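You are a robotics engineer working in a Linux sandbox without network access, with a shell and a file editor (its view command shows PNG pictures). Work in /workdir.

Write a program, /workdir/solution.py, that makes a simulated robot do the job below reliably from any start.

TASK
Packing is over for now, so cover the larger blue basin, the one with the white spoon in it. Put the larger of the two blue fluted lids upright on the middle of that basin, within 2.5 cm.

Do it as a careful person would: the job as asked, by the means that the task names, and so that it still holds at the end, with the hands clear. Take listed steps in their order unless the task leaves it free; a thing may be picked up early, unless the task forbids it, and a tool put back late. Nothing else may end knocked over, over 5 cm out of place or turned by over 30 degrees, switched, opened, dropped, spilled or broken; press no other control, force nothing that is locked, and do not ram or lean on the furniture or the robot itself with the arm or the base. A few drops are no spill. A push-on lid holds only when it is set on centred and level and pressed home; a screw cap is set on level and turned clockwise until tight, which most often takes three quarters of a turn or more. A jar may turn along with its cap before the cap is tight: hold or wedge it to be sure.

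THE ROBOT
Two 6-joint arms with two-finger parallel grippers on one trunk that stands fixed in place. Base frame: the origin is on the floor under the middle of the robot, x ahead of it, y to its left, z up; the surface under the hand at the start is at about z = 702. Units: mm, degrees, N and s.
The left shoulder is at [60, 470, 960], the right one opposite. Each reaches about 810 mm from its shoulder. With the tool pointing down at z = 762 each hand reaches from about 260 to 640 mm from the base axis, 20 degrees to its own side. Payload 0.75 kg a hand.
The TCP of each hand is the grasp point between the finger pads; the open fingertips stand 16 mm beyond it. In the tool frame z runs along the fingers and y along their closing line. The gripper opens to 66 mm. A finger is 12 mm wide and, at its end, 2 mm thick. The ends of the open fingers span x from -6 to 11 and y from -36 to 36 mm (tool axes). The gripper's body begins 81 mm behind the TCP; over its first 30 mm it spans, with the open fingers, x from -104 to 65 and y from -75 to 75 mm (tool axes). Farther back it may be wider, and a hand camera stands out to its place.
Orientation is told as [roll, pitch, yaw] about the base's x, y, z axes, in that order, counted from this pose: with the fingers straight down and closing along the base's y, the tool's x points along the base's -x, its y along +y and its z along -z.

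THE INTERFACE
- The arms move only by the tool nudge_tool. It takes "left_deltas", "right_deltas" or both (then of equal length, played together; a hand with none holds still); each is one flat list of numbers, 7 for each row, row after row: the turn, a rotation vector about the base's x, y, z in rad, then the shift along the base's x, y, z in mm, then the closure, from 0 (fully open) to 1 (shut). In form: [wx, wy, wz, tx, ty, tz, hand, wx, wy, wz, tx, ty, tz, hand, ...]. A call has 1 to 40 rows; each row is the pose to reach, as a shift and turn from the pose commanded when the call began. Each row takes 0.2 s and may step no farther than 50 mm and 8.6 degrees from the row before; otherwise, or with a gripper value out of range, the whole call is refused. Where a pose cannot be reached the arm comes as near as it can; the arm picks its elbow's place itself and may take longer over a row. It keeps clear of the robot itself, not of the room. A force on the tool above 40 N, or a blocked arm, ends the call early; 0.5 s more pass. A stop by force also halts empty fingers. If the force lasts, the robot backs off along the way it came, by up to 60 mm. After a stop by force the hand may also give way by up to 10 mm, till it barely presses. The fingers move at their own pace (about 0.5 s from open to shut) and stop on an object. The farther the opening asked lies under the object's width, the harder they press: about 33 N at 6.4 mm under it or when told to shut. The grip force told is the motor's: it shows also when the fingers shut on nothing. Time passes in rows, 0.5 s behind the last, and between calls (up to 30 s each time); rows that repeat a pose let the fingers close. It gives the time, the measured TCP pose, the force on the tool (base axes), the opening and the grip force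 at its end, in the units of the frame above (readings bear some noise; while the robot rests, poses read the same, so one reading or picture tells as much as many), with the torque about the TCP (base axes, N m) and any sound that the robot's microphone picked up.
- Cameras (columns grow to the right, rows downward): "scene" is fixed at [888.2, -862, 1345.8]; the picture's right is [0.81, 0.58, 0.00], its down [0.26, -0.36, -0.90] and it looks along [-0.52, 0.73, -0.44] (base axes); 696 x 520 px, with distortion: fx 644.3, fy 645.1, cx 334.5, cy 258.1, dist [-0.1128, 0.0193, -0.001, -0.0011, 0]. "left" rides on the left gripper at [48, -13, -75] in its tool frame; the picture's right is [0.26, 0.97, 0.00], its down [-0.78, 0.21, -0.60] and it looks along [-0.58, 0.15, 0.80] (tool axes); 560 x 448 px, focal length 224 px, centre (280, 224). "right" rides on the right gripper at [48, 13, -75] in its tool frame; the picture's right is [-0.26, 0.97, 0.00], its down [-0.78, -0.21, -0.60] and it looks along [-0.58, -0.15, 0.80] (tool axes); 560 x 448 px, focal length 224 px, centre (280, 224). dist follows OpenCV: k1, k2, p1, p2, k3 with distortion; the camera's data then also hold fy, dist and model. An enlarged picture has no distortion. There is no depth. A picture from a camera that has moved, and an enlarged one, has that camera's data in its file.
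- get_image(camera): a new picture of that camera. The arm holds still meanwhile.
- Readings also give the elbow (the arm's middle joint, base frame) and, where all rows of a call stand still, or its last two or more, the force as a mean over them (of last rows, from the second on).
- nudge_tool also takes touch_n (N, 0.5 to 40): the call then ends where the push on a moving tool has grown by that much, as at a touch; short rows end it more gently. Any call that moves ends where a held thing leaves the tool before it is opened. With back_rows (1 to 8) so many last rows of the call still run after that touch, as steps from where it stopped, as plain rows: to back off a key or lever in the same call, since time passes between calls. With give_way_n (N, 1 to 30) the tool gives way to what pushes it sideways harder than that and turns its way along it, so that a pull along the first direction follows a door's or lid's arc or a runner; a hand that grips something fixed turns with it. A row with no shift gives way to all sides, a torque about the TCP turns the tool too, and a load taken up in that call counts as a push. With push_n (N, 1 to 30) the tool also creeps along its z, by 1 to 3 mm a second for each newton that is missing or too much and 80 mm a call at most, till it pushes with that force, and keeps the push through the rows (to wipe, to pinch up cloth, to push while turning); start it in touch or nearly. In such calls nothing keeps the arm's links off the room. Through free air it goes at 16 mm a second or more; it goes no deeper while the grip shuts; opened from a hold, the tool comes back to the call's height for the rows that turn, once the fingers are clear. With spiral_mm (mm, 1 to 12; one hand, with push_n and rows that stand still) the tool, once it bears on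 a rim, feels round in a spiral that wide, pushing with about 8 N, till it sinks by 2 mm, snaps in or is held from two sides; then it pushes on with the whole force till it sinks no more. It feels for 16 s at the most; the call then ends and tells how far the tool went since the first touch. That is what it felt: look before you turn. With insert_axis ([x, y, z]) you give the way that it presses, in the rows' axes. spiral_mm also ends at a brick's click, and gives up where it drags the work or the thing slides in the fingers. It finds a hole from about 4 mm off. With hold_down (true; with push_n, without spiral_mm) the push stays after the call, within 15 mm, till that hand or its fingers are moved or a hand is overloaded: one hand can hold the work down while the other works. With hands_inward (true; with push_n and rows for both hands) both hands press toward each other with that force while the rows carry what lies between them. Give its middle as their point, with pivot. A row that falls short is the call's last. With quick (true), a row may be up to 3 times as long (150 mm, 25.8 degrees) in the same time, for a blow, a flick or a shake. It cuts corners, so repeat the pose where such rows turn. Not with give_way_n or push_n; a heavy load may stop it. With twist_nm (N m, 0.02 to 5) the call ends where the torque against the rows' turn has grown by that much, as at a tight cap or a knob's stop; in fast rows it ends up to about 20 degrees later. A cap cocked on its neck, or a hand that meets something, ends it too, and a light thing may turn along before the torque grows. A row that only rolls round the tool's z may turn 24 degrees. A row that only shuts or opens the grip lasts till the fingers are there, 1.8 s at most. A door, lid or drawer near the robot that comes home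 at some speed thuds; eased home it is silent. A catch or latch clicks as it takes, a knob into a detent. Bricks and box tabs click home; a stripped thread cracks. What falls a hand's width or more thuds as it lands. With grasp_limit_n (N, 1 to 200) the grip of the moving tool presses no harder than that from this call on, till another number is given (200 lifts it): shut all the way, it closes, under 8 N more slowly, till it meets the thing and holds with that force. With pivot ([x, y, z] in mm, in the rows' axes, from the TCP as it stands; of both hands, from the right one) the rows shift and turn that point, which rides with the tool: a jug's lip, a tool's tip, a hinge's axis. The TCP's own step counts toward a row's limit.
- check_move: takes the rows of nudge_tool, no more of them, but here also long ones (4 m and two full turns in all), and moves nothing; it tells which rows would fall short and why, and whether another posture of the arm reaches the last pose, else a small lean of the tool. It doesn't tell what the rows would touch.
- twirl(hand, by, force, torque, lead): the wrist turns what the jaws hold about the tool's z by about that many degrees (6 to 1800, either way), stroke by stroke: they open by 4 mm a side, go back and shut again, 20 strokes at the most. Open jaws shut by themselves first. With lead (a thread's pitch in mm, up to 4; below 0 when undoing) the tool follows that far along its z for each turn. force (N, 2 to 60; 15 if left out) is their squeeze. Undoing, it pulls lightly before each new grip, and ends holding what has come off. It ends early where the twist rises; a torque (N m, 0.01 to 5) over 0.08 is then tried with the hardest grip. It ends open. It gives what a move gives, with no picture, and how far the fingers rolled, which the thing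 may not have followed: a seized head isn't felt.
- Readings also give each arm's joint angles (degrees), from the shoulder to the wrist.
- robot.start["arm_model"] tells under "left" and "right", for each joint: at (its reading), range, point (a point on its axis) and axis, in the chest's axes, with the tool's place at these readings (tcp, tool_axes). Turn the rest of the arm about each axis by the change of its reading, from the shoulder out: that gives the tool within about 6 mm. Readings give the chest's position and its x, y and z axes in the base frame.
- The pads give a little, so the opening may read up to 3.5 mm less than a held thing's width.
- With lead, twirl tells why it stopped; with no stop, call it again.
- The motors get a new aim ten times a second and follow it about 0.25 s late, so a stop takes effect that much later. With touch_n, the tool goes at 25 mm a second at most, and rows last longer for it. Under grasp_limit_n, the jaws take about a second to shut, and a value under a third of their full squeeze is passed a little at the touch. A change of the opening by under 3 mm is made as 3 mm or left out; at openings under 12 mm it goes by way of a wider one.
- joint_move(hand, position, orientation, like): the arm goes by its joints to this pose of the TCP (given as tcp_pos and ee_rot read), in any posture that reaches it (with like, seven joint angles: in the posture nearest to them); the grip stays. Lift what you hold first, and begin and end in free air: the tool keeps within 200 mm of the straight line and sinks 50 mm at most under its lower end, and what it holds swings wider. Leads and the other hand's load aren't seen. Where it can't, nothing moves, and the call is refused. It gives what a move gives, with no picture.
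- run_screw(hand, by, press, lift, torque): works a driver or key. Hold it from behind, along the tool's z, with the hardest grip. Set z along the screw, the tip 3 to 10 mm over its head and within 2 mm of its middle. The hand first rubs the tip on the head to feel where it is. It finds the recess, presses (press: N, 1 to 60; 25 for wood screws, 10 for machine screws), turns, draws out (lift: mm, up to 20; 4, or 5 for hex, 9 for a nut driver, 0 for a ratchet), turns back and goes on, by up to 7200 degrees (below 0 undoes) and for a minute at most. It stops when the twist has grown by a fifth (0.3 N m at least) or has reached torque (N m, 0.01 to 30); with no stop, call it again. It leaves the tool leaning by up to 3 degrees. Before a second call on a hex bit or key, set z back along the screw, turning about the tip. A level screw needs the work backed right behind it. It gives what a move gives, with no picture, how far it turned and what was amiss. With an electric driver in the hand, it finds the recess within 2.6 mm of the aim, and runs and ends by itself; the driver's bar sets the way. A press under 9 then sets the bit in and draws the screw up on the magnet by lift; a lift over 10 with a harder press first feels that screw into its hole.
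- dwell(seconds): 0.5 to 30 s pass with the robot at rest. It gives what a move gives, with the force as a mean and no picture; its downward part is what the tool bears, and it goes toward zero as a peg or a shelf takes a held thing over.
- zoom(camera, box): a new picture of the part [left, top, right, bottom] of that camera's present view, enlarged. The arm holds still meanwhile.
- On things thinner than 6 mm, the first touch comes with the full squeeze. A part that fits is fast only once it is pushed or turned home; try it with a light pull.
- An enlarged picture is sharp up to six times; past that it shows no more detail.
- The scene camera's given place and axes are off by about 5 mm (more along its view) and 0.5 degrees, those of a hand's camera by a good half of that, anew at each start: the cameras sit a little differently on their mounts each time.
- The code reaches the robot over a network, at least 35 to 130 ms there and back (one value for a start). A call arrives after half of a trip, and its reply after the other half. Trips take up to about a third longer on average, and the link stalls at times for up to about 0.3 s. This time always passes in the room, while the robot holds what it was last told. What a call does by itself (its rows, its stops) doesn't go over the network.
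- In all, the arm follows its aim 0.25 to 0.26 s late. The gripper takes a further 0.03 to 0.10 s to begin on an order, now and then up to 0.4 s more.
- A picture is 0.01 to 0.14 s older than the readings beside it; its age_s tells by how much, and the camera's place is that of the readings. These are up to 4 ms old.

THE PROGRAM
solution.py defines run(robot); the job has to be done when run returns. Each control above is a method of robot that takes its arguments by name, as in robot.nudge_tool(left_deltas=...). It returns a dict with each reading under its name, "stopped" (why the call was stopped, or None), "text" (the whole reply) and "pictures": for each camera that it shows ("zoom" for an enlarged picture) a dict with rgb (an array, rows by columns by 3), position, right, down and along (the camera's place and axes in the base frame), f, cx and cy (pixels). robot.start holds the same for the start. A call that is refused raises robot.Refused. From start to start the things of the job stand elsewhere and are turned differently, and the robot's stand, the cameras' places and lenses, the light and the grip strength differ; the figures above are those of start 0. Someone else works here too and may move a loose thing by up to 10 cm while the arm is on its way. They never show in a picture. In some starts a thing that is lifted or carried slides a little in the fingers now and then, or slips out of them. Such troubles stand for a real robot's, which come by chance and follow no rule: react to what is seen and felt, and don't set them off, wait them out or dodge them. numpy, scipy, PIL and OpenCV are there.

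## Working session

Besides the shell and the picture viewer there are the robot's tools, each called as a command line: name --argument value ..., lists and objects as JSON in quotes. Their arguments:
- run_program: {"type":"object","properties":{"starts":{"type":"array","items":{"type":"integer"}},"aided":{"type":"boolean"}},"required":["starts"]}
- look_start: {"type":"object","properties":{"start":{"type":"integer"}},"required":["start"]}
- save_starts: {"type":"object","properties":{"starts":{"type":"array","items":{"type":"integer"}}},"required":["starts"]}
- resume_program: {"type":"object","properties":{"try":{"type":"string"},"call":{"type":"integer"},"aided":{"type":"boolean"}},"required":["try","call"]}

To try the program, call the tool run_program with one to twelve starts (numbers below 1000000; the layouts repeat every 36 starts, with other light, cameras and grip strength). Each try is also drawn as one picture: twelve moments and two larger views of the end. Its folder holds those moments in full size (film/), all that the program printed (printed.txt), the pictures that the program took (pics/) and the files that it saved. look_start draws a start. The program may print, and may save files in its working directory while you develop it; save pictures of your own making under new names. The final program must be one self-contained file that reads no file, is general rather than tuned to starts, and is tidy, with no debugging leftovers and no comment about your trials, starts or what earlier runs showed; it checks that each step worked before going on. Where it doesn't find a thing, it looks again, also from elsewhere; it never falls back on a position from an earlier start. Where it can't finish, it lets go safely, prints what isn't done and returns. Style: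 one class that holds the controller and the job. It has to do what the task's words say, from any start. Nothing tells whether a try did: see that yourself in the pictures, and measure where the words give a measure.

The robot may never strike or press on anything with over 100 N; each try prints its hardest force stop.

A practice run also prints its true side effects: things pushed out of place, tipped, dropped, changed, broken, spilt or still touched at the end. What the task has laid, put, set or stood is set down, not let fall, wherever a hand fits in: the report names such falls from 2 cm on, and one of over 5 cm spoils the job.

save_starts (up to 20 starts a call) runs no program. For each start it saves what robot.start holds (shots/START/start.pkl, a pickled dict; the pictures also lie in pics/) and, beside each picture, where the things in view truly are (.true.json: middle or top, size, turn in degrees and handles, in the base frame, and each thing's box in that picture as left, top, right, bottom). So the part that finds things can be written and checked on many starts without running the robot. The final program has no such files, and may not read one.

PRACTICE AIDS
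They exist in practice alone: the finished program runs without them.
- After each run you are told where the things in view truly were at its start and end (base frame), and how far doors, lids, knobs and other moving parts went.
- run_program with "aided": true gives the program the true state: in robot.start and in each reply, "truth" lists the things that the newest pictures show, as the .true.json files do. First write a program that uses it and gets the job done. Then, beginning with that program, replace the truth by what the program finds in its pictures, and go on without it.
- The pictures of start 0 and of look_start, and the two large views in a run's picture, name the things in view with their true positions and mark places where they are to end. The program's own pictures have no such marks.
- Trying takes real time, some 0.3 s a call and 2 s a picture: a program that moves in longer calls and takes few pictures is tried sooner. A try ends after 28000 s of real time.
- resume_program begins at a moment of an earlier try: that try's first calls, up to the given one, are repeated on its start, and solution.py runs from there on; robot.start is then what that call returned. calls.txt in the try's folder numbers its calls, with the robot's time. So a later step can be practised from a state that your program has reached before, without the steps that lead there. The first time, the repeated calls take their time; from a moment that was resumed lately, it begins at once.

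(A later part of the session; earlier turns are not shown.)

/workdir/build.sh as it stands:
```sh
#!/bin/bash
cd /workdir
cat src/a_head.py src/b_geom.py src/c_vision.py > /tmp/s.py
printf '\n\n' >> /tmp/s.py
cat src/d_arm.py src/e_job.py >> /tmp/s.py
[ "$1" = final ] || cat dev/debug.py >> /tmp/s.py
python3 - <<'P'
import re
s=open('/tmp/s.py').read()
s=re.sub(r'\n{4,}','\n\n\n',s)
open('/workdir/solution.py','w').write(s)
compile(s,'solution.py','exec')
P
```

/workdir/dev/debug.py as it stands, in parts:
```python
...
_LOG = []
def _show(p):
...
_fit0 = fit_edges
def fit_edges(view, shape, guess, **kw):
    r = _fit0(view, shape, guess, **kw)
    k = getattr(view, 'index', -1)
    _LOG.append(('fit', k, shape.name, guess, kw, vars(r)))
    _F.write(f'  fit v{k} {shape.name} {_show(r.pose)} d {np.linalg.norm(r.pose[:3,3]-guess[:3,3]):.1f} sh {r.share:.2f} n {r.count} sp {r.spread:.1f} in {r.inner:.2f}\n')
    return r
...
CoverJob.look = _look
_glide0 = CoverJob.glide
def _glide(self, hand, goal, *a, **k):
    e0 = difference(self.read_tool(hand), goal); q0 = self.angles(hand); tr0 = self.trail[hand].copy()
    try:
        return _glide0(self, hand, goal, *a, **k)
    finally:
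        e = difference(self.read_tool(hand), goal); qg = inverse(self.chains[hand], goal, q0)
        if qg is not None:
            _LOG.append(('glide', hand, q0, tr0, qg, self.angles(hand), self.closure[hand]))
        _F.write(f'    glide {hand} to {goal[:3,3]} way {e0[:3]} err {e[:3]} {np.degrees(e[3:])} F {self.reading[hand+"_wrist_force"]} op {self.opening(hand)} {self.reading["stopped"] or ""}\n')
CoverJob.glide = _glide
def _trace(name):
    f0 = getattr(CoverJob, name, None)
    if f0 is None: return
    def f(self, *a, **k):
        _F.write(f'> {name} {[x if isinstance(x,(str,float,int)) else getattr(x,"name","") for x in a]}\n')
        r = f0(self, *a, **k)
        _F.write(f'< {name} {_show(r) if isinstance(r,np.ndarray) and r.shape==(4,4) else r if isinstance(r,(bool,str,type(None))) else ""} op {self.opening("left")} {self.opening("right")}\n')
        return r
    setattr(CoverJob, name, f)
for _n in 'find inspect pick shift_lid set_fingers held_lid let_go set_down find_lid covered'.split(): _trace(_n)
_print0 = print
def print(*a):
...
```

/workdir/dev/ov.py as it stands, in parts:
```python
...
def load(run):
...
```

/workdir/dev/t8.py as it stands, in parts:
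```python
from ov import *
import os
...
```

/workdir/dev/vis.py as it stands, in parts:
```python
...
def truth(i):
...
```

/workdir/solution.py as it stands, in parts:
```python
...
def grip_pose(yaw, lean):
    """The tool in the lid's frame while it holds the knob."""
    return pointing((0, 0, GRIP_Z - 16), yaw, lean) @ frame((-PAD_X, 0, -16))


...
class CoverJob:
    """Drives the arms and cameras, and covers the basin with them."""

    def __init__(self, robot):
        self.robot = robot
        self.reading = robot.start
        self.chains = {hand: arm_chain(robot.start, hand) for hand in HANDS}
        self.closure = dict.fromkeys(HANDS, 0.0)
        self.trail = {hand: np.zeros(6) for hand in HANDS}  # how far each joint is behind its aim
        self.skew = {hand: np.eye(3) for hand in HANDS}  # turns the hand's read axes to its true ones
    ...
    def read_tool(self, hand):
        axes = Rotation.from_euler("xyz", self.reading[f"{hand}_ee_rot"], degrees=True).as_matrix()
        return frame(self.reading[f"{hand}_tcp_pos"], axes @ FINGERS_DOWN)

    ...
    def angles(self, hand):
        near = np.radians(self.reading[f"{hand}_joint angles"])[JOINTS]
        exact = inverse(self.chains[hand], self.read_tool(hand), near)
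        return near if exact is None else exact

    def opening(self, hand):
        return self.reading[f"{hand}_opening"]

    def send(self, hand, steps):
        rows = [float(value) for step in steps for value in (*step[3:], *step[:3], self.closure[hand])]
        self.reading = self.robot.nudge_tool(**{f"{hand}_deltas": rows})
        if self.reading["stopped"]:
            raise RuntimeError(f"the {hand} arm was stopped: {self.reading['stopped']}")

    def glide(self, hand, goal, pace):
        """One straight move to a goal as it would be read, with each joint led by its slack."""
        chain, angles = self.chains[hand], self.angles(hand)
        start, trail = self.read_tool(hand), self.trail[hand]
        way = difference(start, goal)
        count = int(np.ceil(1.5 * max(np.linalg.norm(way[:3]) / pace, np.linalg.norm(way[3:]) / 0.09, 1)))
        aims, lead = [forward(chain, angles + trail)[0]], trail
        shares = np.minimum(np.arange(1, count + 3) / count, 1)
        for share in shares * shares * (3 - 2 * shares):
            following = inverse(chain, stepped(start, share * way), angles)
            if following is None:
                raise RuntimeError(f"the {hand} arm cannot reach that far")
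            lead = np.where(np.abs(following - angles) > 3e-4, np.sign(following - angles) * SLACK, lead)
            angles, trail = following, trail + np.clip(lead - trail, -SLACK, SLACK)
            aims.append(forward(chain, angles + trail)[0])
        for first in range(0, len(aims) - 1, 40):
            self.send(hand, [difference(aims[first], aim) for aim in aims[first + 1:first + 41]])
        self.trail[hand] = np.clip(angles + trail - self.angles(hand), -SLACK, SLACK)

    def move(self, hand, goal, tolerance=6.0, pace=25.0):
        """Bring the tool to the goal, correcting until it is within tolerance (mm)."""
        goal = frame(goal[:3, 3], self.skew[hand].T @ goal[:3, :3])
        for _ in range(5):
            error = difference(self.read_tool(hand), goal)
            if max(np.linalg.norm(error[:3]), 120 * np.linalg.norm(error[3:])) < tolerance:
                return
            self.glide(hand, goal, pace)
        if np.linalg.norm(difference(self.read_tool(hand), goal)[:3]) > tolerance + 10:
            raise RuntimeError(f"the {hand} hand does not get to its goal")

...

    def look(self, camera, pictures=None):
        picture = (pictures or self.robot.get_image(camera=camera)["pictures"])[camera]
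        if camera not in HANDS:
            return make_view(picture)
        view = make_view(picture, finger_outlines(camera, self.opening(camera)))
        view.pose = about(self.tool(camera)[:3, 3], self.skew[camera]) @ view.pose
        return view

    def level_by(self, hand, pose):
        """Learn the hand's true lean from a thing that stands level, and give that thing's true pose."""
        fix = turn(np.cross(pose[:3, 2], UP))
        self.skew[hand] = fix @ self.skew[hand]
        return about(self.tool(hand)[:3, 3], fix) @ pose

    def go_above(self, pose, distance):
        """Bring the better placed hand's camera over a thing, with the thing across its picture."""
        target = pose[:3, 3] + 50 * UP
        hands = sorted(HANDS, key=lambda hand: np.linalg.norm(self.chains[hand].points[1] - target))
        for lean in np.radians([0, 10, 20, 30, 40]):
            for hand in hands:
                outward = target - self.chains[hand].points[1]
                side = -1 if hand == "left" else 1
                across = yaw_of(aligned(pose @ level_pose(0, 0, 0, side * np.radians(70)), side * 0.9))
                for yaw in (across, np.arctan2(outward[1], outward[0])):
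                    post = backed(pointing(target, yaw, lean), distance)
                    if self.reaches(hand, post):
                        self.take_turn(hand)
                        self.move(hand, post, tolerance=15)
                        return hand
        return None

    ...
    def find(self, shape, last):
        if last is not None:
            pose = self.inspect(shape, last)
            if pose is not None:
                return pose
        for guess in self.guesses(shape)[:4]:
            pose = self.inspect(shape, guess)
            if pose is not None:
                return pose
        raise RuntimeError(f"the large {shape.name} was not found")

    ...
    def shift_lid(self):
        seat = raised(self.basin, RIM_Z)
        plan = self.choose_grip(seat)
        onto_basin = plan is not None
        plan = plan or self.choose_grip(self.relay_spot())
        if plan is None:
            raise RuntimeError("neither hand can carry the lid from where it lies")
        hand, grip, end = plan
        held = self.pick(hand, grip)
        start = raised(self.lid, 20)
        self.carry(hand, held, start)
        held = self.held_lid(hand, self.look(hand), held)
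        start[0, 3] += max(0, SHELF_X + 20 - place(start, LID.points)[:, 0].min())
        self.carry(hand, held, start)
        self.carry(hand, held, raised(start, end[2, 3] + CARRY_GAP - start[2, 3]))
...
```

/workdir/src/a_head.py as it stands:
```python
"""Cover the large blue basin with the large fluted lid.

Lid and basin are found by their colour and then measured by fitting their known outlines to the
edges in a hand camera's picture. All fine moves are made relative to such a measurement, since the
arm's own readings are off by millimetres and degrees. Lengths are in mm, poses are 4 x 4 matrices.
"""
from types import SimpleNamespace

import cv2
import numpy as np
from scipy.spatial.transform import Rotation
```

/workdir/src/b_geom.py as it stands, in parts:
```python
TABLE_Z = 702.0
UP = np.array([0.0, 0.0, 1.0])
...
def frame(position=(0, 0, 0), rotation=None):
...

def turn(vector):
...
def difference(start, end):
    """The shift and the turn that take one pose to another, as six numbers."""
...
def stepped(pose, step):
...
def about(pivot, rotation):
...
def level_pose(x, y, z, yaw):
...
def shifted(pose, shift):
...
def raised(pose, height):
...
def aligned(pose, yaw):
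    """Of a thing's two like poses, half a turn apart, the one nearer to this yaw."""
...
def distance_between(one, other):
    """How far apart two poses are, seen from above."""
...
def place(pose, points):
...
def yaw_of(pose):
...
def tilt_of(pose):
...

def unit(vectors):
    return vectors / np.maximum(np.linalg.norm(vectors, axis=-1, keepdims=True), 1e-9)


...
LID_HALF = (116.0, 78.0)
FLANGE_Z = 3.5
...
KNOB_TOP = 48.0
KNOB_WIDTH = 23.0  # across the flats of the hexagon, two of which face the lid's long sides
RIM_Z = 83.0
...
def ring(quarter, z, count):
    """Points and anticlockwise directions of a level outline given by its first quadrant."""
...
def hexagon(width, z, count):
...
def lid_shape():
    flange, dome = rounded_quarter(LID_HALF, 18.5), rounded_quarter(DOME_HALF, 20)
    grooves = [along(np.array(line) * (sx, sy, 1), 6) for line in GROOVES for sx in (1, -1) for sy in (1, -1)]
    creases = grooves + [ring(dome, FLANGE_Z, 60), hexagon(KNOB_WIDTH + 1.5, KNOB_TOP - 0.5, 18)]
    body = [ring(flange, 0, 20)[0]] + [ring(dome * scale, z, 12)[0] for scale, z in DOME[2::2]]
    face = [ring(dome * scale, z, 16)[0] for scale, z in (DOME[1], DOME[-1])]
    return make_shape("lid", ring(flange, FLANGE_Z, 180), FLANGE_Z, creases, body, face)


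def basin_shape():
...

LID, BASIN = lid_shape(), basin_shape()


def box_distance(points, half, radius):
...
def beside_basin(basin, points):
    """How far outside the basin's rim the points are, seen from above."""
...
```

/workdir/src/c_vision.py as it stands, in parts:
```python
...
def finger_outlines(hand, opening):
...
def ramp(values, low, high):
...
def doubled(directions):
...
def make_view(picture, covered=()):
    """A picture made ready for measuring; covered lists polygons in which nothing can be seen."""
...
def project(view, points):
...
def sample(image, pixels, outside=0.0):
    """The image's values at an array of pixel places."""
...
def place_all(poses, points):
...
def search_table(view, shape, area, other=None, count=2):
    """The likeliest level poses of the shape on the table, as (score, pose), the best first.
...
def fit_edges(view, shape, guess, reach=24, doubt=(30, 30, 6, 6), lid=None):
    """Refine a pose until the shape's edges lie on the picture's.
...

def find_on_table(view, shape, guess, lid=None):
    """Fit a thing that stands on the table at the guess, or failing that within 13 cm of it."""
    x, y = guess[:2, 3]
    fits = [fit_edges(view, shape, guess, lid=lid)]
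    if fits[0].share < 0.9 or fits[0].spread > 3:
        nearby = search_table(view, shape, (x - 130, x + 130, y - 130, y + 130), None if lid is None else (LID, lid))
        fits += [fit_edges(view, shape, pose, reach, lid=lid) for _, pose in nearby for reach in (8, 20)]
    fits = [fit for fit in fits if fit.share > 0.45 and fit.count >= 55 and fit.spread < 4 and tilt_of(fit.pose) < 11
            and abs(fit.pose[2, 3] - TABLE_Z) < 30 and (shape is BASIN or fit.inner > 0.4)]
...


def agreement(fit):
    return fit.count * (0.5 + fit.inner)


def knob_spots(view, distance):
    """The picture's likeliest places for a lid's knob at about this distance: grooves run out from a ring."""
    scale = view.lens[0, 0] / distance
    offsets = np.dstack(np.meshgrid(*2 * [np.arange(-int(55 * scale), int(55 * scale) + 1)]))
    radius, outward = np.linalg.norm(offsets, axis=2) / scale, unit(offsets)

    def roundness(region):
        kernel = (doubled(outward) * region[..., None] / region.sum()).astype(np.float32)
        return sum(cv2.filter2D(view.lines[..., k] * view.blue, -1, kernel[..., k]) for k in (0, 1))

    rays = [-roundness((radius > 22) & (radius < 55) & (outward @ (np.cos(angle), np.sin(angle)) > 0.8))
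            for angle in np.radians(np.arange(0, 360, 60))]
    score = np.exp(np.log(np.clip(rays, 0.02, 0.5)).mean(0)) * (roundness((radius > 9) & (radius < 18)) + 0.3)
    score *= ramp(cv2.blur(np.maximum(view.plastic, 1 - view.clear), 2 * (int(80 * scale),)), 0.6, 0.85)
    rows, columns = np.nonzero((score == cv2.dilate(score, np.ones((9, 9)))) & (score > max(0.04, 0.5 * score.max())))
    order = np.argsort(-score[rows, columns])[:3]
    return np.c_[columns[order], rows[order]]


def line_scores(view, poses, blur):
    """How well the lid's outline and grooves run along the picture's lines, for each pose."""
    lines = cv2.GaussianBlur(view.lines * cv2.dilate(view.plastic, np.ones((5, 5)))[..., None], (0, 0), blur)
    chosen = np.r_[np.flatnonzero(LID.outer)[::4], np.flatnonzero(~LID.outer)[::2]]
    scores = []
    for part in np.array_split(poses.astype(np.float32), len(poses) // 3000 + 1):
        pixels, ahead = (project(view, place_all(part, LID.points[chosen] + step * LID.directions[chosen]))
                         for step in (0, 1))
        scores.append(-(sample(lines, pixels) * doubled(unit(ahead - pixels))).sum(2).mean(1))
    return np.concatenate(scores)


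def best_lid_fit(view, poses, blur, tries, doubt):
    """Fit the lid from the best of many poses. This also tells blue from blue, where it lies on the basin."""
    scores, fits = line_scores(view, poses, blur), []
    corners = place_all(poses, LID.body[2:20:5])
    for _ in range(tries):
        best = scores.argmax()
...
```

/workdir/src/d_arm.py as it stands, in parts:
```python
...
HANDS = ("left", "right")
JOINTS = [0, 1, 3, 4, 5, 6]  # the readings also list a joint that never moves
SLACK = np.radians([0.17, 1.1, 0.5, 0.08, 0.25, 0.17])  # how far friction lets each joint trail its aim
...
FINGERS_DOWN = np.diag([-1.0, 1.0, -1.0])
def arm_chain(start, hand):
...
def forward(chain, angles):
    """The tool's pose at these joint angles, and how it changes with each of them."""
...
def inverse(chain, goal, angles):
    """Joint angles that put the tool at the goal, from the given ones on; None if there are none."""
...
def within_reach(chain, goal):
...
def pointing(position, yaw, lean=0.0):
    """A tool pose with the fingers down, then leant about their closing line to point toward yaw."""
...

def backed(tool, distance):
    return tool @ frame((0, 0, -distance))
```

```bash
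cd /workdir && python3 - <<'E'
import re
p='src/b_geom.py'; s=open(p).read()
s=s.replace("creases = grooves + [ring(dome, FLANGE_Z, 60), hexagon(KNOB_WIDTH + 1.5, KNOB_TOP - 0.5, 18)]","creases = grooves + [hexagon(KNOB_WIDTH + 1.5, KNOB_TOP - 0.5, 18)]")
s=s.replace("""    body = [ring(flange, 0, 20)[0]] + [""","""    body = [ring(flange, 0, 20)[0]] + [""")
s=s.replace("LID, BASIN = lid_shape(), basin_shape()\n","LID, BASIN = lid_shape(), basin_shape()\nLID_EDGE = LID.points[LID.outer][::5] * (1, 1, 0)\n")
s=s.replace('''def unit(vectors):''','''def on_table(pose):
    return tilt_of(pose) < 11 and abs(pose[2, 3] - TABLE_Z) < 30


def unit(vectors):''')
open(p,'w').write(s)

p='src/c_vision.py'; s=open(p).read()
i=s.index("def find_on_table")
s=s[:i].rstrip()+'''


def agreement(fit):
    return fit.count * (0.5 + fit.inner)


def find_on_table(view, shape, guess, lid=None):
    """Fit a thing that stands on the table at the guess, or failing that within 13 cm of it."""
    x, y = guess[:2, 3]
    fits = [fit_edges(view, shape, guess, lid=lid)]
    if fits[0].share < 0.9 or fits[0].spread > 3:
        nearby = search_table(view, shape, (x - 130, x + 130, y - 130, y + 130), None if lid is None else (LID, lid))
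        fits += [fit_edges(view, shape, pose, reach, lid=lid) for _, pose in nearby for reach in (8, 20)]
    fits = [fit for fit in fits if fit.share > 0.45 and fit.count >= 55 and fit.spread < 4 and on_table(fit.pose)
            and (shape is BASIN or fit.inner > 0.4)]
    return aligned(max(fits, key=agreement).pose, yaw_of(guess)) if fits else None


def line_scores(view, shape, poses):
    """How well the shape's outline and creases run along the picture's lines, for each pose."""
    lines = cv2.GaussianBlur(view.lines * cv2.dilate(view.plastic, np.ones((5, 5)))[..., None], (0, 0), 2)
    chosen = np.r_[np.flatnonzero(shape.outer)[::4], np.flatnonzero(~shape.outer)[::2]]
    scores = []
    for part in np.array_split(poses.astype(np.float32), len(poses) // 3000 + 1):
        pixels, ahead = (project(view, place_all(part, shape.points[chosen] + step * shape.directions[chosen]))
                         for step in (0, 1))
        scores.append(-(sample(lines, pixels) * doubled(unit(ahead - pixels))).sum(2).mean(1))
    return np.concatenate(scores)


def best_fit(view, shape, poses, tries, doubt):
    """Fit the shape from the best of many poses. This also tells blue from blue, where the lid is on the basin."""
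    scores, fits = line_scores(view, shape, poses), []
    corners = place_all(poses, shape.body[2:20:5])
    for _ in range(tries):
        best = scores.argmax()
        fits.append(fit_edges(view, shape, poses[best], 6, doubt))
        scores[np.linalg.norm(corners - corners[best], axis=2).max(1) < 12] = -1
    return max(fits, key=agreement)


def follow(view, shape, guess, aside=6, up=3):
    """Fit a thing that should be within a few millimetres of the guess."""
    level, heights = (np.linspace(-size, size, 2 * int(size / 1.5) + 1) for size in (aside, up))
    poses = np.array([shifted(guess, (x, y, z)) for x in level for y in level for z in heights])
    fits = [fit_edges(view, shape, guess, 10, (4, 4, 2, 2)), best_fit(view, shape, poses, 2, (4, 4, 2, 2))]
    return max(fits, key=agreement)


def knob_spots(view, distance):
    """The picture's likeliest places for a lid's knob at about this distance: grooves run out from a ring."""
    scale = view.lens[0, 0] / distance
    offsets = np.dstack(np.meshgrid(*2 * [np.arange(-int(55 * scale), int(55 * scale) + 1)]))
    radius, outward = np.linalg.norm(offsets, axis=2) / scale, unit(offsets)

    def roundness(region):
        kernel = (doubled(outward) * region[..., None] / region.sum()).astype(np.float32)
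        return sum(cv2.filter2D(view.lines[..., k] * view.blue, -1, kernel[..., k]) for k in (0, 1))

    rays = [-roundness((radius > 22) & (radius < 55) & (outward @ (np.cos(angle), np.sin(angle)) > 0.8))
            for angle in np.radians(np.arange(0, 360, 60))]
    score = np.exp(np.log(np.clip(rays, 0.02, 0.5)).mean(0)) * (roundness((radius > 9) & (radius < 18)) + 0.3)
    score *= ramp(cv2.blur(np.maximum(view.plastic, 1 - view.clear), 2 * (int(80 * scale),)), 0.6, 0.85)
    rows, columns = np.nonzero((score == cv2.dilate(score, np.ones((9, 9)))) & (score > max(0.04, 0.5 * score.max())))
    order = np.argsort(-score[rows, columns])[:3]
    return np.c_[columns[order], rows[order]]


def find_lid_by_knob(view):
    """Find a lid that may lie aslant, on the basin or against it."""
    eye = view.pose[:3, 3]
    tilts = [(x, y, 0) for x in range(-48, 49, 8) for y in range(-48, 49, 8) if np.hypot(x, y) < 50]
    axes = (turn(np.radians(tilts))[:, None] @ turn(np.radians(np.arange(0, 180, 5))[:, None] * UP)).reshape(-1, 3, 3)
    fits = []
    for spot in knob_spots(view, 1.05 * (eye[2] - TABLE_Z - 95)):
        ray = view.pose[:3, :3] @ np.linalg.solve(view.lens, np.r_[spot, 1])
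        knobs = eye + ray * ((TABLE_Z + np.arange(45, 150, 12) - eye[2]) / ray[2])[:, None]
        poses = np.tile(np.eye(4), (len(knobs), len(axes), 1, 1))
        poses[..., :3, :3], poses[..., :3, 3] = axes, knobs[:, None] - (KNOB_TOP - 3) * axes[:, :, 2]
        poses = poses.reshape(-1, 4, 4)
        poses = poses[place_all(poses, LID_EDGE[::3])[..., 2].min(1) > TABLE_Z - 20]
        poses = poses[sample(view.blue, project(view, place_all(poses, LID.face[:16])), 1).mean(1) > 0.6]
        if len(poses):
            fits.append(best_fit(view, LID, poses, 12, (30, 30, 10, 10)))
    fits = [fit for fit in fits if fit.share > 0.5 and fit.count >= 55 and fit.inner > 0.4
            and place(fit.pose, LID_EDGE)[:, 2].min() > TABLE_Z - 25]
    return max(fits, key=agreement).pose if fits else None
'''
open(p,'w').write(s)

p='src/d_arm.py'; s=open(p).read()
s=s.replace('''def backed(tool, distance):
    return tool @ frame((0, 0, -distance))''','''def backed(tool, distance):
    return tool @ frame((0, 0, -distance))


def other_hand(hand):
    return HANDS[1 - HANDS.index(hand)]


def side_of(hand):
    return 1 if hand == "left" else -1


def gripper_points():
    """Points on the outside of the open fingers and of the gripper's body, in the tool's frame."""
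    z = np.arange(-80, 17, 8)
    x, y = (np.interp(z, (-70, -30, 16), sizes) for sizes in ((25, 18, 10), (72, 55, 36)))
    fingers = [np.c_[sx * x, sy * y, z] for sx in (1, -1) for sy in (1, -1)]
    return np.vstack(fingers + [(x, y, -81) for x in (65, -104) for y in (75, 0, -75)])


GRIPPER = gripper_points()''')
open(p,'w').write(s)
E
cat > src/e_job.py <<'E'
# ------------------------------------------------------------------------------------------- job

WORK_AREA = (200, 600, -850, 850)
SHELF_X, SHELF_Z = 177.0, 838.0  # the robot's own shelf overhangs the table up to here
TRAVEL_Z = 940.0  # an empty hand moves about no lower than this
GRIP_Z = 52.0  # of the TCP over the lid's foot, with the fingertips just over the dome
PAD_X = 3.0  # the middle of the fingertips in the tool's frame
LOOK_FROM = 230.0
CARRY_GAP = 38.0
TOUCH_N = 12.0  # more than the joints' friction shows in a free descent
TRIES = 9


def grip_pose(yaw, lean):
    """The tool in the lid's frame while it holds the knob."""
    return pointing((0, 0, GRIP_Z - 16), yaw, lean) @ frame((-PAD_X, 0, -16))


def bearing(origin, target):
    return np.arctan2(target[1] - origin[1], target[0] - origin[0])


class CoverJob:
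    """Drives the arms and cameras, and covers the basin with them."""

    def __init__(self, robot):
        self.robot = robot
        self.reading = robot.start
        self.chains = {hand: arm_chain(robot.start, hand) for hand in HANDS}
        self.closure = dict.fromkeys(HANDS, 0.0)
        self.trail = {hand: np.zeros(6) for hand in HANDS}  # how far each joint is behind its aim
        self.skew = {hand: np.eye(3) for hand in HANDS}  # turns the hand's read axes to its true ones
        self.lid = self.basin = None  # where they were last seen at rest
        self.held = None  # the lid in the frame of the tool that holds it

    # ---- moving

    def read_tool(self, hand):
        axes = Rotation.from_euler("xyz", self.reading[f"{hand}_ee_rot"], degrees=True).as_matrix()
        return frame(self.reading[f"{hand}_tcp_pos"], axes @ FINGERS_DOWN)

    def tool(self, hand):
        read = self.read_tool(hand)
        return frame(read[:3, 3], self.skew[hand] @ read[:3, :3])

    def as_read(self, hand, goal):
        return frame(goal[:3, 3], self.skew[hand].T @ goal[:3, :3])

    def shoulder(self, hand):
        return self.chains[hand].points[1]

    def reaches(self, hand, goal):
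        return within_reach(self.chains[hand], self.as_read(hand, goal))

    def opening(self, hand):
        return self.reading[f"{hand}_opening"]

    def send(self, hand, steps):
        rows = [float(value) for step in steps for value in (*step[3:], *step[:3], self.closure[hand])]
        self.reading = self.robot.nudge_tool(**{f"{hand}_deltas": rows})
        if self.reading["stopped"]:
            self.trail[hand] = np.zeros(6)
            raise RuntimeError(f"the {hand} arm was stopped: {self.reading['stopped']}")

    def glide(self, hand, goal, pace):
        """One straight move at about pace mm a row, with each joint led by its slack."""
        chain, start, trail = self.chains[hand], self.read_tool(hand), self.trail[hand]
        read = np.radians(self.reading[f"{hand}_joint angles"])[JOINTS]
        angles = inverse(chain, start, read)
        angles = read if angles is None else angles
        way = difference(start, self.as_read(hand, goal))
        count = int(np.ceil(1.5 * max(np.linalg.norm(way[:3]) / pace, np.linalg.norm(way[3:]) / 0.09, 1)))
        aims, lead = [forward(chain, angles + trail)[0]], trail
        shares = np.minimum(np.arange(1, count + 3) / count, 1)
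        for share in shares * shares * (3 - 2 * shares):
            following = inverse(chain, stepped(start, share * way), angles)
            if following is None:
                raise RuntimeError(f"the {hand} arm cannot reach that far")
            lead = np.where(np.abs(following - angles) > 3e-4, np.sign(following - angles) * SLACK, lead)
            angles, trail = following, trail + np.clip(lead - trail, -SLACK, SLACK)
            aims.append(forward(chain, angles + trail)[0])
        self.trail[hand] = trail
        for first in range(0, len(aims) - 1, 40):
            self.send(hand, [difference(aims[first], aim) for aim in aims[first + 1:first + 41]])

    def miss(self, hand, goal):
        """How far the tool is from the goal, in mm; a turn counts by what it does to the lid's end."""
        error = difference(self.tool(hand), goal)
        return max(np.linalg.norm(error[:3]), LID_HALF[0] * np.linalg.norm(error[3:]))

    def move(self, hand, goal, tolerance, pace=15.0):
        """Bring the tool to the goal, correcting until it is within tolerance."""
        for _ in range(6):
            if self.miss(hand, goal) < tolerance:
                return
            self.glide(hand, goal, pace)
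        if self.miss(hand, goal) > tolerance + 8:
            raise RuntimeError(f"the {hand} hand does not get to its goal")

    def travel(self, hand, goal, tolerance=15.0):
        """Move an empty hand through the free air over the table."""
        tool = self.tool(hand)
        if tool[2, 3] < TRAVEL_Z - 30 and distance_between(tool, goal) > 30:
            self.glide(hand, backed(tool, min((TRAVEL_Z - tool[2, 3]) / max(-tool[2, 2], 0.5), LOOK_FROM)), 25)
        self.move(hand, goal, tolerance, pace=25)

    def park(self, hand):
        self.travel(hand, pointing((340, 440 * side_of(hand), 1030), -0.5 * side_of(hand)), 40)

    def feel_down(self, hand, goal, depth):
        """Descend to the goal and creep on, by depth at most; tells whether the tool came to bear on something."""
        self.glide(hand, goal, 4)
        behind = max(self.tool(hand)[2, 3] - goal[2, 3], 0)
        for aim in goal[2, 3] + behind - np.arange(0, depth + behind, 2):
            if self.reading[f"{hand}_wrist_force"][2] > TOUCH_N or self.tool(hand)[2, 3] > aim + 5:
                return True
            self.send(hand, np.outer((0.5, 1, 1), (0, 0, -2, 0, 0, 0)))
        return False

    def set_fingers(self, hand, closure):
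        self.closure[hand] = closure
        self.send(hand, np.zeros((4, 6)))

    def holds_knob(self, hand):
        return abs(self.opening(hand) - KNOB_WIDTH - 1) < 5

    # ---- seeing

    def look(self, camera):
        picture = self.robot.get_image(camera=camera)["pictures"][camera]
        if camera not in HANDS:
            return make_view(picture)
        view = make_view(picture, finger_outlines(camera, self.opening(camera)))
        view.pose = about(self.tool(camera)[:3, 3], self.skew[camera]) @ view.pose
        return view

    def level_by(self, hand, pose):
        """Learn the hand's true lean from a thing that stands level, and give that thing's true pose."""
        fix = turn(np.cross(pose[:3, 2], UP))
        self.skew[hand] = fix @ self.skew[hand]
        return about(self.tool(hand)[:3, 3], fix) @ pose

    def go_above(self, pose, height=310.0):
        """Bring the better placed hand's camera over a thing, with the thing across its picture."""
        target = np.r_[pose[:2, 3], TABLE_Z]
        hands = sorted(HANDS, key=lambda hand: np.linalg.norm(self.shoulder(hand) - target))
        for lean, hand in product(np.radians([0, 10, 20, 30, 40]), hands):
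            side = -side_of(hand)
            across = yaw_of(aligned(level_pose(0, 0, 0, yaw_of(pose) + side * np.radians(70)), side * 0.9))
            for yaw in (across, bearing(self.shoulder(hand), target)):
                post = backed(pointing(target, yaw, lean), height)
                if self.reaches(hand, post):
                    self.park(other_hand(hand))
                    self.travel(hand, post)
                    return hand
        return None

    def see_basin(self, hand, guess):
        basin = find_on_table(self.look(hand), BASIN, guess)
        return None if basin is None else self.level_by(hand, basin)

    def see_lid(self, hand, guess):
        """The lid's pose, or None. Where it isn't flat on the table, the basin is measured along with it."""
        view = self.look(hand)
        lid = find_on_table(view, LID, level_pose(*guess[:2, 3], TABLE_Z, yaw_of(guess)))
        if lid is not None:
            return self.level_by(hand, lid)
        lid = find_lid_by_knob(view)
        if lid is None:
            return None
        basin = find_on_table(view, BASIN, self.basin, lid)
        if basin is not None:
            self.basin = self.level_by(hand, basin)
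            lid = self.basin @ np.linalg.inv(basin) @ lid
        return aligned(lid, yaw_of(guess))

    def guesses(self, shape, last):
        """Places to look at: where the thing was, what the cameras show now, then what they show from elsewhere."""
        if last is not None:
            yield last
        for round_, y in enumerate((None, 300, 0, -300)):
            if y is not None:
                self.go_above(level_pose(370, y, TABLE_Z, np.pi / 2), 400)
            other = (BASIN, self.basin) if shape is LID else None
            found = [entry for camera in ("scene",) + HANDS
                     for entry in search_table(self.look(camera), shape, WORK_AREA, other)]
            yield from [pose for score, pose in sorted(found, key=lambda entry: -entry[0]) if score > 0.3][:3]
            if shape is LID and round_ == 0:
                yield from (self.basin @ frame((0, beside, 0)) for beside in (0, 130, -130))

    def find(self, shape, last, see):
        for guess in self.guesses(shape, last):
            hand = self.go_above(guess)
            pose = None if hand is None else see(hand, guess)
            if pose is not None:
                return pose
        raise RuntimeError(f"the large {shape.name} was not found")

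    def close_in(self, hand, shape, pose, goal, stages):
        """Near a goal given in a thing's frame by stages of (distance, tolerance), measuring the thing at each."""
        for distance, tolerance in stages:
            self.move(hand, backed(pose @ goal, distance), tolerance)
            fit = follow(self.look(hand), shape, pose)
            if fit.share + fit.inner < 1.15:
                raise RuntimeError(f"the {shape.name} is no longer where it was")
            pose = self.level_by(hand, fit.pose) if on_table(fit.pose) else fit.pose
        return pose

    def covered(self):
        seat = np.linalg.inv(self.basin) @ aligned(self.lid, yaw_of(self.basin))
        return (np.hypot(*seat[:2, 3]) < 12 and abs(seat[2, 3] - RIM_Z) < 12 and tilt_of(seat) < 5
                and abs(yaw_of(seat)) < np.radians(8))

    # ---- planning

    def free_spot(self, lid):
        """The nearest pose from which the lid can rise without meeting the shelf or, from the table, the rim."""
        steps = np.arange(-240, 241, 8)
        shifts = np.array([(x, y, 0) for x in steps for y in steps])
        edges = place(lid, LID_EDGE) + shifts[:, None]
        free = edges[..., 0].min(1) > SHELF_X + 15
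        if on_table(lid):
            free &= beside_basin(self.basin, edges).min(1) > 18
        return shifted(lid, shifts[np.where(free, np.linalg.norm(shifts * (2, 1, 0), axis=1), np.inf).argmin()])

    def route(self, end):
        """The lid's poses on its way from where it lies to just over the end."""
        clear = raised(self.free_spot(self.lid), 15)
        passing = [place(stepped(clear, share * difference(clear, end)), LID_EDGE) for share in np.linspace(0, 1, 9)]
        crosses = beside_basin(self.basin, np.array(passing)).min() < 10
        height = self.basin[2, 3] + RIM_Z * crosses + CARRY_GAP
        high = raised(clear, max(height - place(clear, LID_EDGE)[:, 2].min(), 0))
        drawn_in = shifted(high, (min(end[0, 3] + 50 - high[0, 3], 0), 0, 0))  # keeps off what stands farther out
        return [clear, high, drawn_in, raised(end, height - end[2, 3])]

    def has_room(self, tool):
        points = place(tool, GRIPPER)
        at_rim = (np.abs(beside_basin(self.basin, points) + 10) < 14) & (points[:, 2] < self.basin[2, 3] + RIM_Z + 3)
        at_shelf = (points[:, 0] < SHELF_X + 5) & (points[:, 2] < SHELF_Z + 5)
        return not np.any(at_rim | at_shelf | (points[:, 2] < TABLE_Z))

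    def choose_grip(self, end, leans):
        """The hand and grip with which the lid can go from where it lies to the end, or None."""
        options = []
        for hand, yaw, lean in product(HANDS, range(0, 360, 60), leans):
            outward = bearing(self.shoulder(hand), (self.lid[:3, 3] + end[:3, 3]) / 2)
            askew = np.degrees(np.arccos(np.cos(yaw_of(end) + np.radians(yaw) - outward)))
            lengthwise = yaw % 180 == 0  # the camera then sees less of the lid
            far = np.linalg.norm(self.shoulder(hand) - self.lid[:3, 3])
            if askew < 75:
                options.append((abs(lean - 1) + 20 * lengthwise + askew / 20 + far / 200, hand, yaw, lean))
        route = self.route(end)
        for _, hand, yaw, lean in sorted(options):
            grip = grip_pose(np.radians(yaw), np.radians(lean))
            tools = [backed(pose @ grip, distance) for pose in (self.lid, end) for distance in (0, 40, LOOK_FROM)]
            if all(self.has_room(tool) and self.reaches(hand, tool) for tool in tools + [pose @ grip for pose in route]):
                return hand, grip
        return None

    def plan(self):
        """The hand, grip and end of the next move: onto the basin, or else nearer to it for the other hand."""
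        self.basin = aligned(self.basin, yaw_of(self.lid))
        side = np.sign(self.lid[1, 3] - self.basin[1, 3])
        relays = [level_pose(SHELF_X + 140, self.basin[1, 3] + side * beside, TABLE_Z, yaw_of(self.basin))
                  for beside in (205, 260, 320, 400)]
        relays = [self.free_spot(spot) for spot in relays
                  if not on_table(self.lid) or side * (self.lid[1, 3] - spot[1, 3]) > 40]
        for leans in ((0, 7, 14, 21), (-21, -14, -7, 28, 35)):
            for end in [raised(self.basin, RIM_Z)] + relays:
                choice = self.choose_grip(end, leans)
                if choice is not None:
                    return (*choice, end)
        raise RuntimeError("neither hand can carry the lid from where it lies")

    # ---- watching the basin while the lid hides it from the hand that carries

    def post_watch(self, hand):
        """Set a hand aside with its camera on the basin."""
        side, target = side_of(hand), self.basin[:3, 3] + RIM_Z * UP
        outermost = max(side * self.lid[1, 3], side * self.basin[1, 3])
        for beyond in (280, 340, 400):
            position = np.array([350, side * (outermost + beyond), 1070])
            post = pointing(position, bearing(position, target), np.arccos(unit(position - target)[2]))
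            if self.reaches(hand, post):
                return self.travel(hand, post, 25)
        self.park(hand)

    def keep_watch(self, hand, sighted):
        """Follow the basin from where the other hand sighted it; gives the pose in which it sees it now."""
        if sighted is None:
            return None
        view, to_own = self.look(other_hand(hand)), self.basin @ np.linalg.inv(sighted)
        lid = np.linalg.inv(to_own) @ self.tool(hand) @ self.held
        fit = fit_edges(view, BASIN, sighted, 4, (6, 0.5, 0.2, 2), lid)
        if fit.share > 0.75 and distance_between(fit.pose, sighted) < 6:
            return sighted
        seen = find_on_table(view, BASIN, sighted, lid)
        if seen is None:
            raise RuntimeError("the basin was lost from sight")
        level = level_pose(*(to_own @ seen)[:2, 3], self.basin[2, 3], yaw_of(to_own @ seen))
        seen = fit_edges(view, BASIN, np.linalg.inv(to_own) @ level, 8, (30, 0.5, 0.2, 6), lid).pose
        self.basin = level_pose(*(to_own @ seen)[:2, 3], self.basin[2, 3], yaw_of(to_own @ seen))
        return seen

    # ---- handling the lid

    def look_along(self, hand, goal, see, pose):
        """Measure a thing from where the way to the goal begins."""
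        self.travel(hand, backed(goal, LOOK_FROM))
        seen = see(hand, pose)
        if seen is None or distance_between(seen, pose) > 45:
            raise RuntimeError("things are no longer where they were")
        return seen

    def pick(self, hand, grip):
        first = self.lid = self.look_along(hand, self.lid @ grip, self.see_lid, self.lid)
        self.lid = self.close_in(hand, LID, first, grip, [(110, 4), (45, 3), (10, 2)])
        if not on_table(first):
            self.basin = shifted(self.basin, self.lid[:3, 3] - first[:3, 3])
        self.move(hand, backed(self.lid @ grip, 10), 2.0)
        if tilt_of(self.lid) < 8:
            self.feel_down(hand, raised(self.lid, 1) @ grip, 6)
        else:
            self.move(hand, self.lid @ grip, 2.0, pace=4)
        self.held = np.linalg.inv(self.tool(hand)) @ self.lid
        self.set_fingers(hand, 1.0)
        self.check_hold(hand)

    def check_hold(self, hand):
        """Make sure that the lid is in the fingers, and note how it sits there."""
        if not self.holds_knob(hand):
            raise RuntimeError("the fingers don't hold the knob")
        fit = follow(self.look(hand), LID, self.tool(hand) @ self.held, aside=3, up=6)
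        if fit.share > 0.9 and fit.count >= 20:
            self.held = np.linalg.inv(self.tool(hand)) @ fit.pose

    def carry(self, hand, pose, tolerance=6.0):
        goal = pose @ np.linalg.inv(self.held)
        if self.miss(hand, goal) > tolerance:
            self.move(hand, goal, tolerance)
            self.check_hold(hand)

    def set_down(self, hand, end):
        self.carry(hand, raised(end, 12), 2.5)
        self.move(hand, raised(end, 12) @ np.linalg.inv(self.held), 2.5)
        if not self.feel_down(hand, raised(end, 2) @ np.linalg.inv(self.held), 20):
            raise RuntimeError("nothing takes the lid's weight")
        self.release(hand)

    def release(self, hand):
        self.lid = self.tool(hand) @ self.held
        self.set_fingers(hand, 0.0)
        if self.opening(hand) < 55:
            self.set_fingers(hand, 0.0)
        self.held = None
        self.glide(hand, backed(self.tool(hand), 100), 15)

    def shift_lid(self):
        """Pick the lid up and set it on the basin or, where no hand reaches both, beside it."""
        hand, grip, end = self.plan()
        watcher, sighted, skew = other_hand(hand), None, None
        if on_table(end):
            self.park(watcher)
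        else:
            self.post_watch(watcher)
            if on_table(self.lid):
                goal = raised(grip, RIM_Z)
                self.basin = self.look_along(hand, self.basin @ goal, self.see_basin, self.basin)
                self.basin, skew = self.close_in(hand, BASIN, self.basin, goal, [(100, 5)]), self.skew[hand]
            sighted = find_on_table(self.look(watcher), BASIN, self.basin, self.lid)
        self.pick(hand, grip)
        *lifting, above = self.route(end if on_table(end) else raised(self.basin, RIM_Z))
        for pose in lifting:
            self.carry(hand, pose)
        if skew is not None:
            self.skew[hand] = skew  # the lean that the hand has over the basin
        self.carry(hand, above)
        if not on_table(end):
            end = self.settle_over_basin(hand, sighted)
        self.set_down(hand, end)

    def settle_over_basin(self, hand, sighted):
        """Bring the lid to just over the rim, following the basin if it moves; gives the lid's seat."""
        for _ in range(4):
            for gap in (CARRY_GAP, 14):
                before = self.basin
                self.carry(hand, raised(before, RIM_Z + gap), 4.0)
                sighted = self.keep_watch(hand, sighted)
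                if distance_between(before, self.basin) > 6:
                    self.carry(hand, raised(before, RIM_Z + CARRY_GAP))
                    break
            else:
                return raised(self.basin, RIM_Z)
        raise RuntimeError("the basin doesn't stay in its place")

    def let_go(self, hand):
        """After trouble, open a hand; a lid that is still in it is first set back where it lay."""
        if self.held is not None and self.closure[hand]:
            self.set_fingers(hand, 1.0)
            if self.holds_knob(hand) and self.tool(hand)[2, 3] > (self.lid @ np.linalg.inv(self.held))[2, 3] + 8:
                try:
                    back, self.lid = self.free_spot(self.lid), self.tool(hand) @ self.held
                    for pose in self.route(back)[1:]:
                        self.carry(hand, pose)
                    self.set_down(hand, back)
                    return
                except (RuntimeError, self.robot.Refused):
                    if self.holds_knob(hand):
                        self.feel_down(hand, self.tool(hand), 150)
            self.release(hand)
        elif self.closure[hand] or self.opening(hand) < 55:
            self.set_fingers(hand, 0.0)

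    def run(self):
        trouble = "it could not be set on"
        for attempt in range(TRIES + 1):
            try:
                for hand in HANDS:
                    self.let_go(hand)
                self.basin = self.find(BASIN, self.basin, self.see_basin)
                self.lid = self.find(LID, self.lid, self.see_lid)
                if self.covered():
                    print("Done: the large lid lies on the middle of the large basin.")
                    return
                if attempt < TRIES:
                    self.shift_lid()
            except (RuntimeError, self.robot.Refused) as error:
                trouble = error
                print(f"Starting afresh, since {error}.")
        print(f"Not done: the large lid is not on the middle of the large basin ({trouble}).")


def run(robot):
    CoverJob(robot).run()
E
sed -i 's/^from types import SimpleNamespace/from itertools import product\nfrom types import SimpleNamespace/' src/a_head.py
python3 - <<'E'
p='/workdir/dev/debug.py'; s=open(p).read()
s=s.replace('''def fit_edges(view, shape, guess, **kw):
    r = _fit0(view, shape, guess, **kw)
''','''def fit_edges(view, shape, guess, *a, **kw):
    kw = dict(zip(('reach', 'doubt', 'lid'), a), **kw)
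    r = _fit0(view, shape, guess, **kw)
''')
s=s.replace('''    _F.write(f'  fit v{k}''','''    if r.share > 0.5: _F.write(f'  fit v{k}''')
i=s.index('_glide0 = CoverJob.glide'); j=s.index('def _trace')
s=s[:i]+'''_glide0 = CoverJob.glide
def _glide(self, hand, goal, *a, **k):
    e0 = difference(self.tool(hand), goal); t0 = self.read_tool(hand); tr0 = self.trail[hand].copy()
    try:
        return _glide0(self, hand, goal, *a, **k)
    finally:
        e = difference(self.tool(hand), goal)
        _LOG.append(('glide', hand, t0, tr0, self.as_read(hand, goal), self.read_tool(hand), self.closure[hand]))
        _F.write(f'    glide {hand} to {goal[:3,3]} way {e0[:3]} err {e[:3]} {np.degrees(e[3:])} F {self.reading[hand+"_wrist_force"]} op {self.opening(hand)} {self.reading["stopped"] or ""}\\n')
CoverJob.glide = _glide
_send0 = CoverJob.send
def _send(self, hand, steps):
    _send0(self, hand, steps)
    if len(steps) == 3 and steps[2][2] == -2: _F.write(f'      creep {self.tool(hand)[:3,3]} F {self.reading[hand+"_wrist_force"]}\\n')
CoverJob.send = _send
'''+s[j:]
s=s.replace("'find inspect pick shift_lid set_fingers held_lid let_go set_down find_lid covered'","'find see_lid see_basin pick shift_lid close_in check_hold keep_watch feel_down set_down covered'")
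s+='''
_plan0 = CoverJob.plan
def _plan(self):
    h, g, e = _plan0(self)
    _F.write(f'PLAN {h} yaw {np.degrees(np.arctan2(-g[0,1], g[1,1])):.0f} lean {np.degrees(np.arccos(-g[2,2])):.0f} end {_show(e)}\\n')
    return h, g, e
CoverJob.plan = _plan
'''
open(p,'w').write(s)
E
./build.sh final && cd dev && cat > t4.py <<'E'
import sys,pickle,time; sys.path.insert(0,'/workdir')
from vis import truth
from solution import *
for i in range(36):
    s=pickle.load(open(f'/workdir/shots/{i}/start.pkl','rb')); T=truth(i)
    j=CoverJob(SimpleNamespace(start=s))
    j.lid=level_pose(*T['large fluted lid']['centre'][:2],702,0); j.basin=level_pose(*T['large serving basin']['centre'][:2],702,0)
    o=[]; t=time.time()
    posts=[]
    j.travel=lambda h,p,*a: posts.append(p[:3,3].round().tolist()); j.park=lambda h: posts.append('PARK')
    for k in range(4):
        try: h,g,e=j.plan()
        except RuntimeError as x: o.append(str(x)); break
        o.append((h,round(np.degrees(np.arctan2(-g[0,1],g[1,1]))),round(np.degrees(np.arccos(-g[2,2]))),e[:3,3].round().tolist()))
        if not on_table(e): j.post_watch(other_hand(h)); break
        j.lid=e
    sys.stdout.write(f'{i} {o} {posts} {time.time()-t:.1f}\n')
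E
python3 t4.py; sed -i '/^for d in sorted/,$d' t8.py; python3 t8.py
```

```text
0 [('left', -60, 0, [317.0, 78.0, 702.0]), ('right', 60, 14, [390.0, -127.0, 785.0])] [[350.0, 358.0, 1070.0]] 0.5
1 [('right', 60, 14, [390.0, -157.0, 785.0])] [[350.0, 350.0, 1070.0]] 0.2
2 [('left', -60, 21, [337.0, -120.0, 785.0])] [[350.0, -400.0, 1070.0]] 0.3
3 [('left', -60, 0, [317.0, 48.0, 702.0]), ('right', 60, 7, [340.0, -157.0, 785.0])] [[350.0, 328.0, 1070.0]] 0.6
4 [('left', -60, 0, [317.0, 52.0, 702.0]), ('right', 60, 7, [440.0, -153.0, 785.0])] [[350.0, 332.0, 1070.0]] 0.4
5 [('left', -60, 0, [317.0, 42.0, 702.0]), ('right', 60, 7, [390.0, -163.0, 785.0])] [[350.0, 322.0, 1070.0]] 0.6
6 [('right', 60, 7, [390.0, -201.0, 785.0])] [[350.0, 299.0, 1070.0]] 0.1
7 [('left', -60, 21, [440.0, -18.0, 785.0])] [[350.0, -298.0, 1070.0]] 0.2
8 [('left', -60, 7, [390.0, 54.0, 785.0])] [[350.0, -226.0, 1070.0]] 0.2
9 [('left', -60, 14, [390.0, -8.0, 785.0])] [[350.0, -288.0, 1070.0]] 0.3
10 [('left', -60, 0, [317.0, 63.0, 702.0]), ('right', 60, 7, [390.0, -142.0, 785.0])] [[350.0, 343.0, 1070.0]] 0.5
11 [('right', 60, 0, [390.0, -321.0, 785.0])] [[350.0, 199.0, 1070.0]] 0.1
12 [('left', -60, 21, [374.0, -70.0, 785.0])] [[350.0, -350.0, 1070.0]] 0.2
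13 [('left', -60, 0, [317.0, 85.0, 702.0]), ('right', 60, 14, [408.0, -120.0, 785.0])] [[350.0, 365.0, 1070.0]] 0.4
14 [('left', -60, 7, [390.0, 79.0, 785.0])] [[350.0, -201.0, 1070.0]] 0.1
15 [('right', 60, 0, [390.0, -251.0, 785.0])] [[350.0, 263.0, 1070.0]] 0.1
16 [('left', -60, 14, [440.0, -5.0, 785.0])] [[350.0, -285.0, 1070.0]] 0.2
17 [('left', -60, 14, [390.0, 19.0, 785.0])] [[350.0, -261.0, 1070.0]] 0.2
18 [('left', -60, 0, [390.0, 105.0, 785.0])] [[350.0, -175.0, 1070.0]] 0.1
19 [('left', -60, 0, [317.0, 68.0, 702.0]), ('right', 60, 14, [390.0, -137.0, 785.0])] [[350.0, 348.0, 1070.0]] 0.6
20 [('right', 60, 0, [440.0, -305.0, 785.0])] [[350.0, 199.0, 1070.0]] 0.1
21 [('right', 60, 21, [390.0, -194.0, 785.0])] [[350.0, 361.0, 1070.0]] 0.2
22 [('right', 60, 7, [340.0, -159.0, 785.0])] [[350.0, 322.0, 1070.0]] 0.1
23 [('right', 60, 21, [440.0, -179.0, 785.0])] [[350.0, 353.0, 1070.0]] 0.2
24 [('left', -60, 14, [390.0, -41.0, 785.0])] [[350.0, -321.0, 1070.0]] 0.2
25 [('left', -60, 7, [340.0, 30.0, 785.0])] [[350.0, -250.0, 1070.0]] 0.2
26 [('left', -60, 0, [317.0, 116.0, 702.0]), ('right', 60, 21, [440.0, -89.0, 785.0])] [[350.0, 396.0, 1070.0]] 0.6
27 [('left', -60, 0, [340.0, 60.0, 785.0])] [[350.0, -220.0, 1070.0]] 0.1
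28 [('left', -60, 0, [317.0, 85.0, 702.0]), ('right', 60, 14, [426.0, -120.0, 785.0])] [[350.0, 365.0, 1070.0]] 0.4
29 [('left', -60, 21, [390.0, -59.0, 785.0])] [[350.0, -339.0, 1070.0]] 0.2
30 [('right', 60, 0, [390.0, -290.0, 785.0])] [[350.0, 203.0, 1070.0]] 0.1
31 [('right', 60, 0, [390.0, -293.0, 785.0])] [[350.0, 213.0, 1070.0]] 0.1
32 [('right', 60, 0, [440.0, -265.0, 785.0])] [[350.0, 237.0, 1070.0]] 0.1
33 [('left', 0, 0, [340.0, 64.0, 785.0])] [[350.0, -216.0, 1070.0]] 0.1
34 [('right', 60, 14, [390.0, -189.0, 785.0])] [[350.0, 348.0, 1070.0]] 0.2
35 [('left', -60, 0, [317.0, 28.0, 702.0]), ('right', 60, 7, [440.0, -177.0, 785.0])] [[350.0, 308.0, 1070.0]] 0.6
007_start33 18 [323.7  59.  788.3] yaw 2.6 tilt 1.7 2.9s ['[323.9  58.5 788.9] yaw 3.0 tilt 1.9']
     0.8484848484848485 112 0.6705882352941176
007_start14 19 [372.3  68.6 782. ] yaw 0.9 tilt 4.4 2.7s ['[373.3  68.3 785.4] yaw 1.2 tilt 4.3']
     0.9172932330827067 122 0.7441860465116279
007_start33 7 [283.6 404.  706.9] yaw -176.9 tilt 2.0 2.3s ['[284.8 404.  705.5] yaw 3.1 tilt 1.8']
     0.8045977011494253 140 0.7888888888888889
007_start26 7 [375.5 247.6 699.8] yaw 178.3 tilt 3.4 2.4s ['[375.6 247.6 699.8] yaw -1.7 tilt 3.3']
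     0.9944444444444445 179 0.8444444444444444
007_start33 3 None 5.9s []
007_start21 8 [373.7  90.6 709. ] yaw 1.4 tilt 2.5 2.5s ['[373.7  90.6 708.8] yaw 1.4 tilt 2.7']
     0.98 147 0.7586206896551724
007_start0 8 None 2.1s ['[332.7 134.6 703. ] yaw 0.2 tilt 1.1']
```

```bash
cd /workdir && ./build.sh
```

```text
(no output)
```

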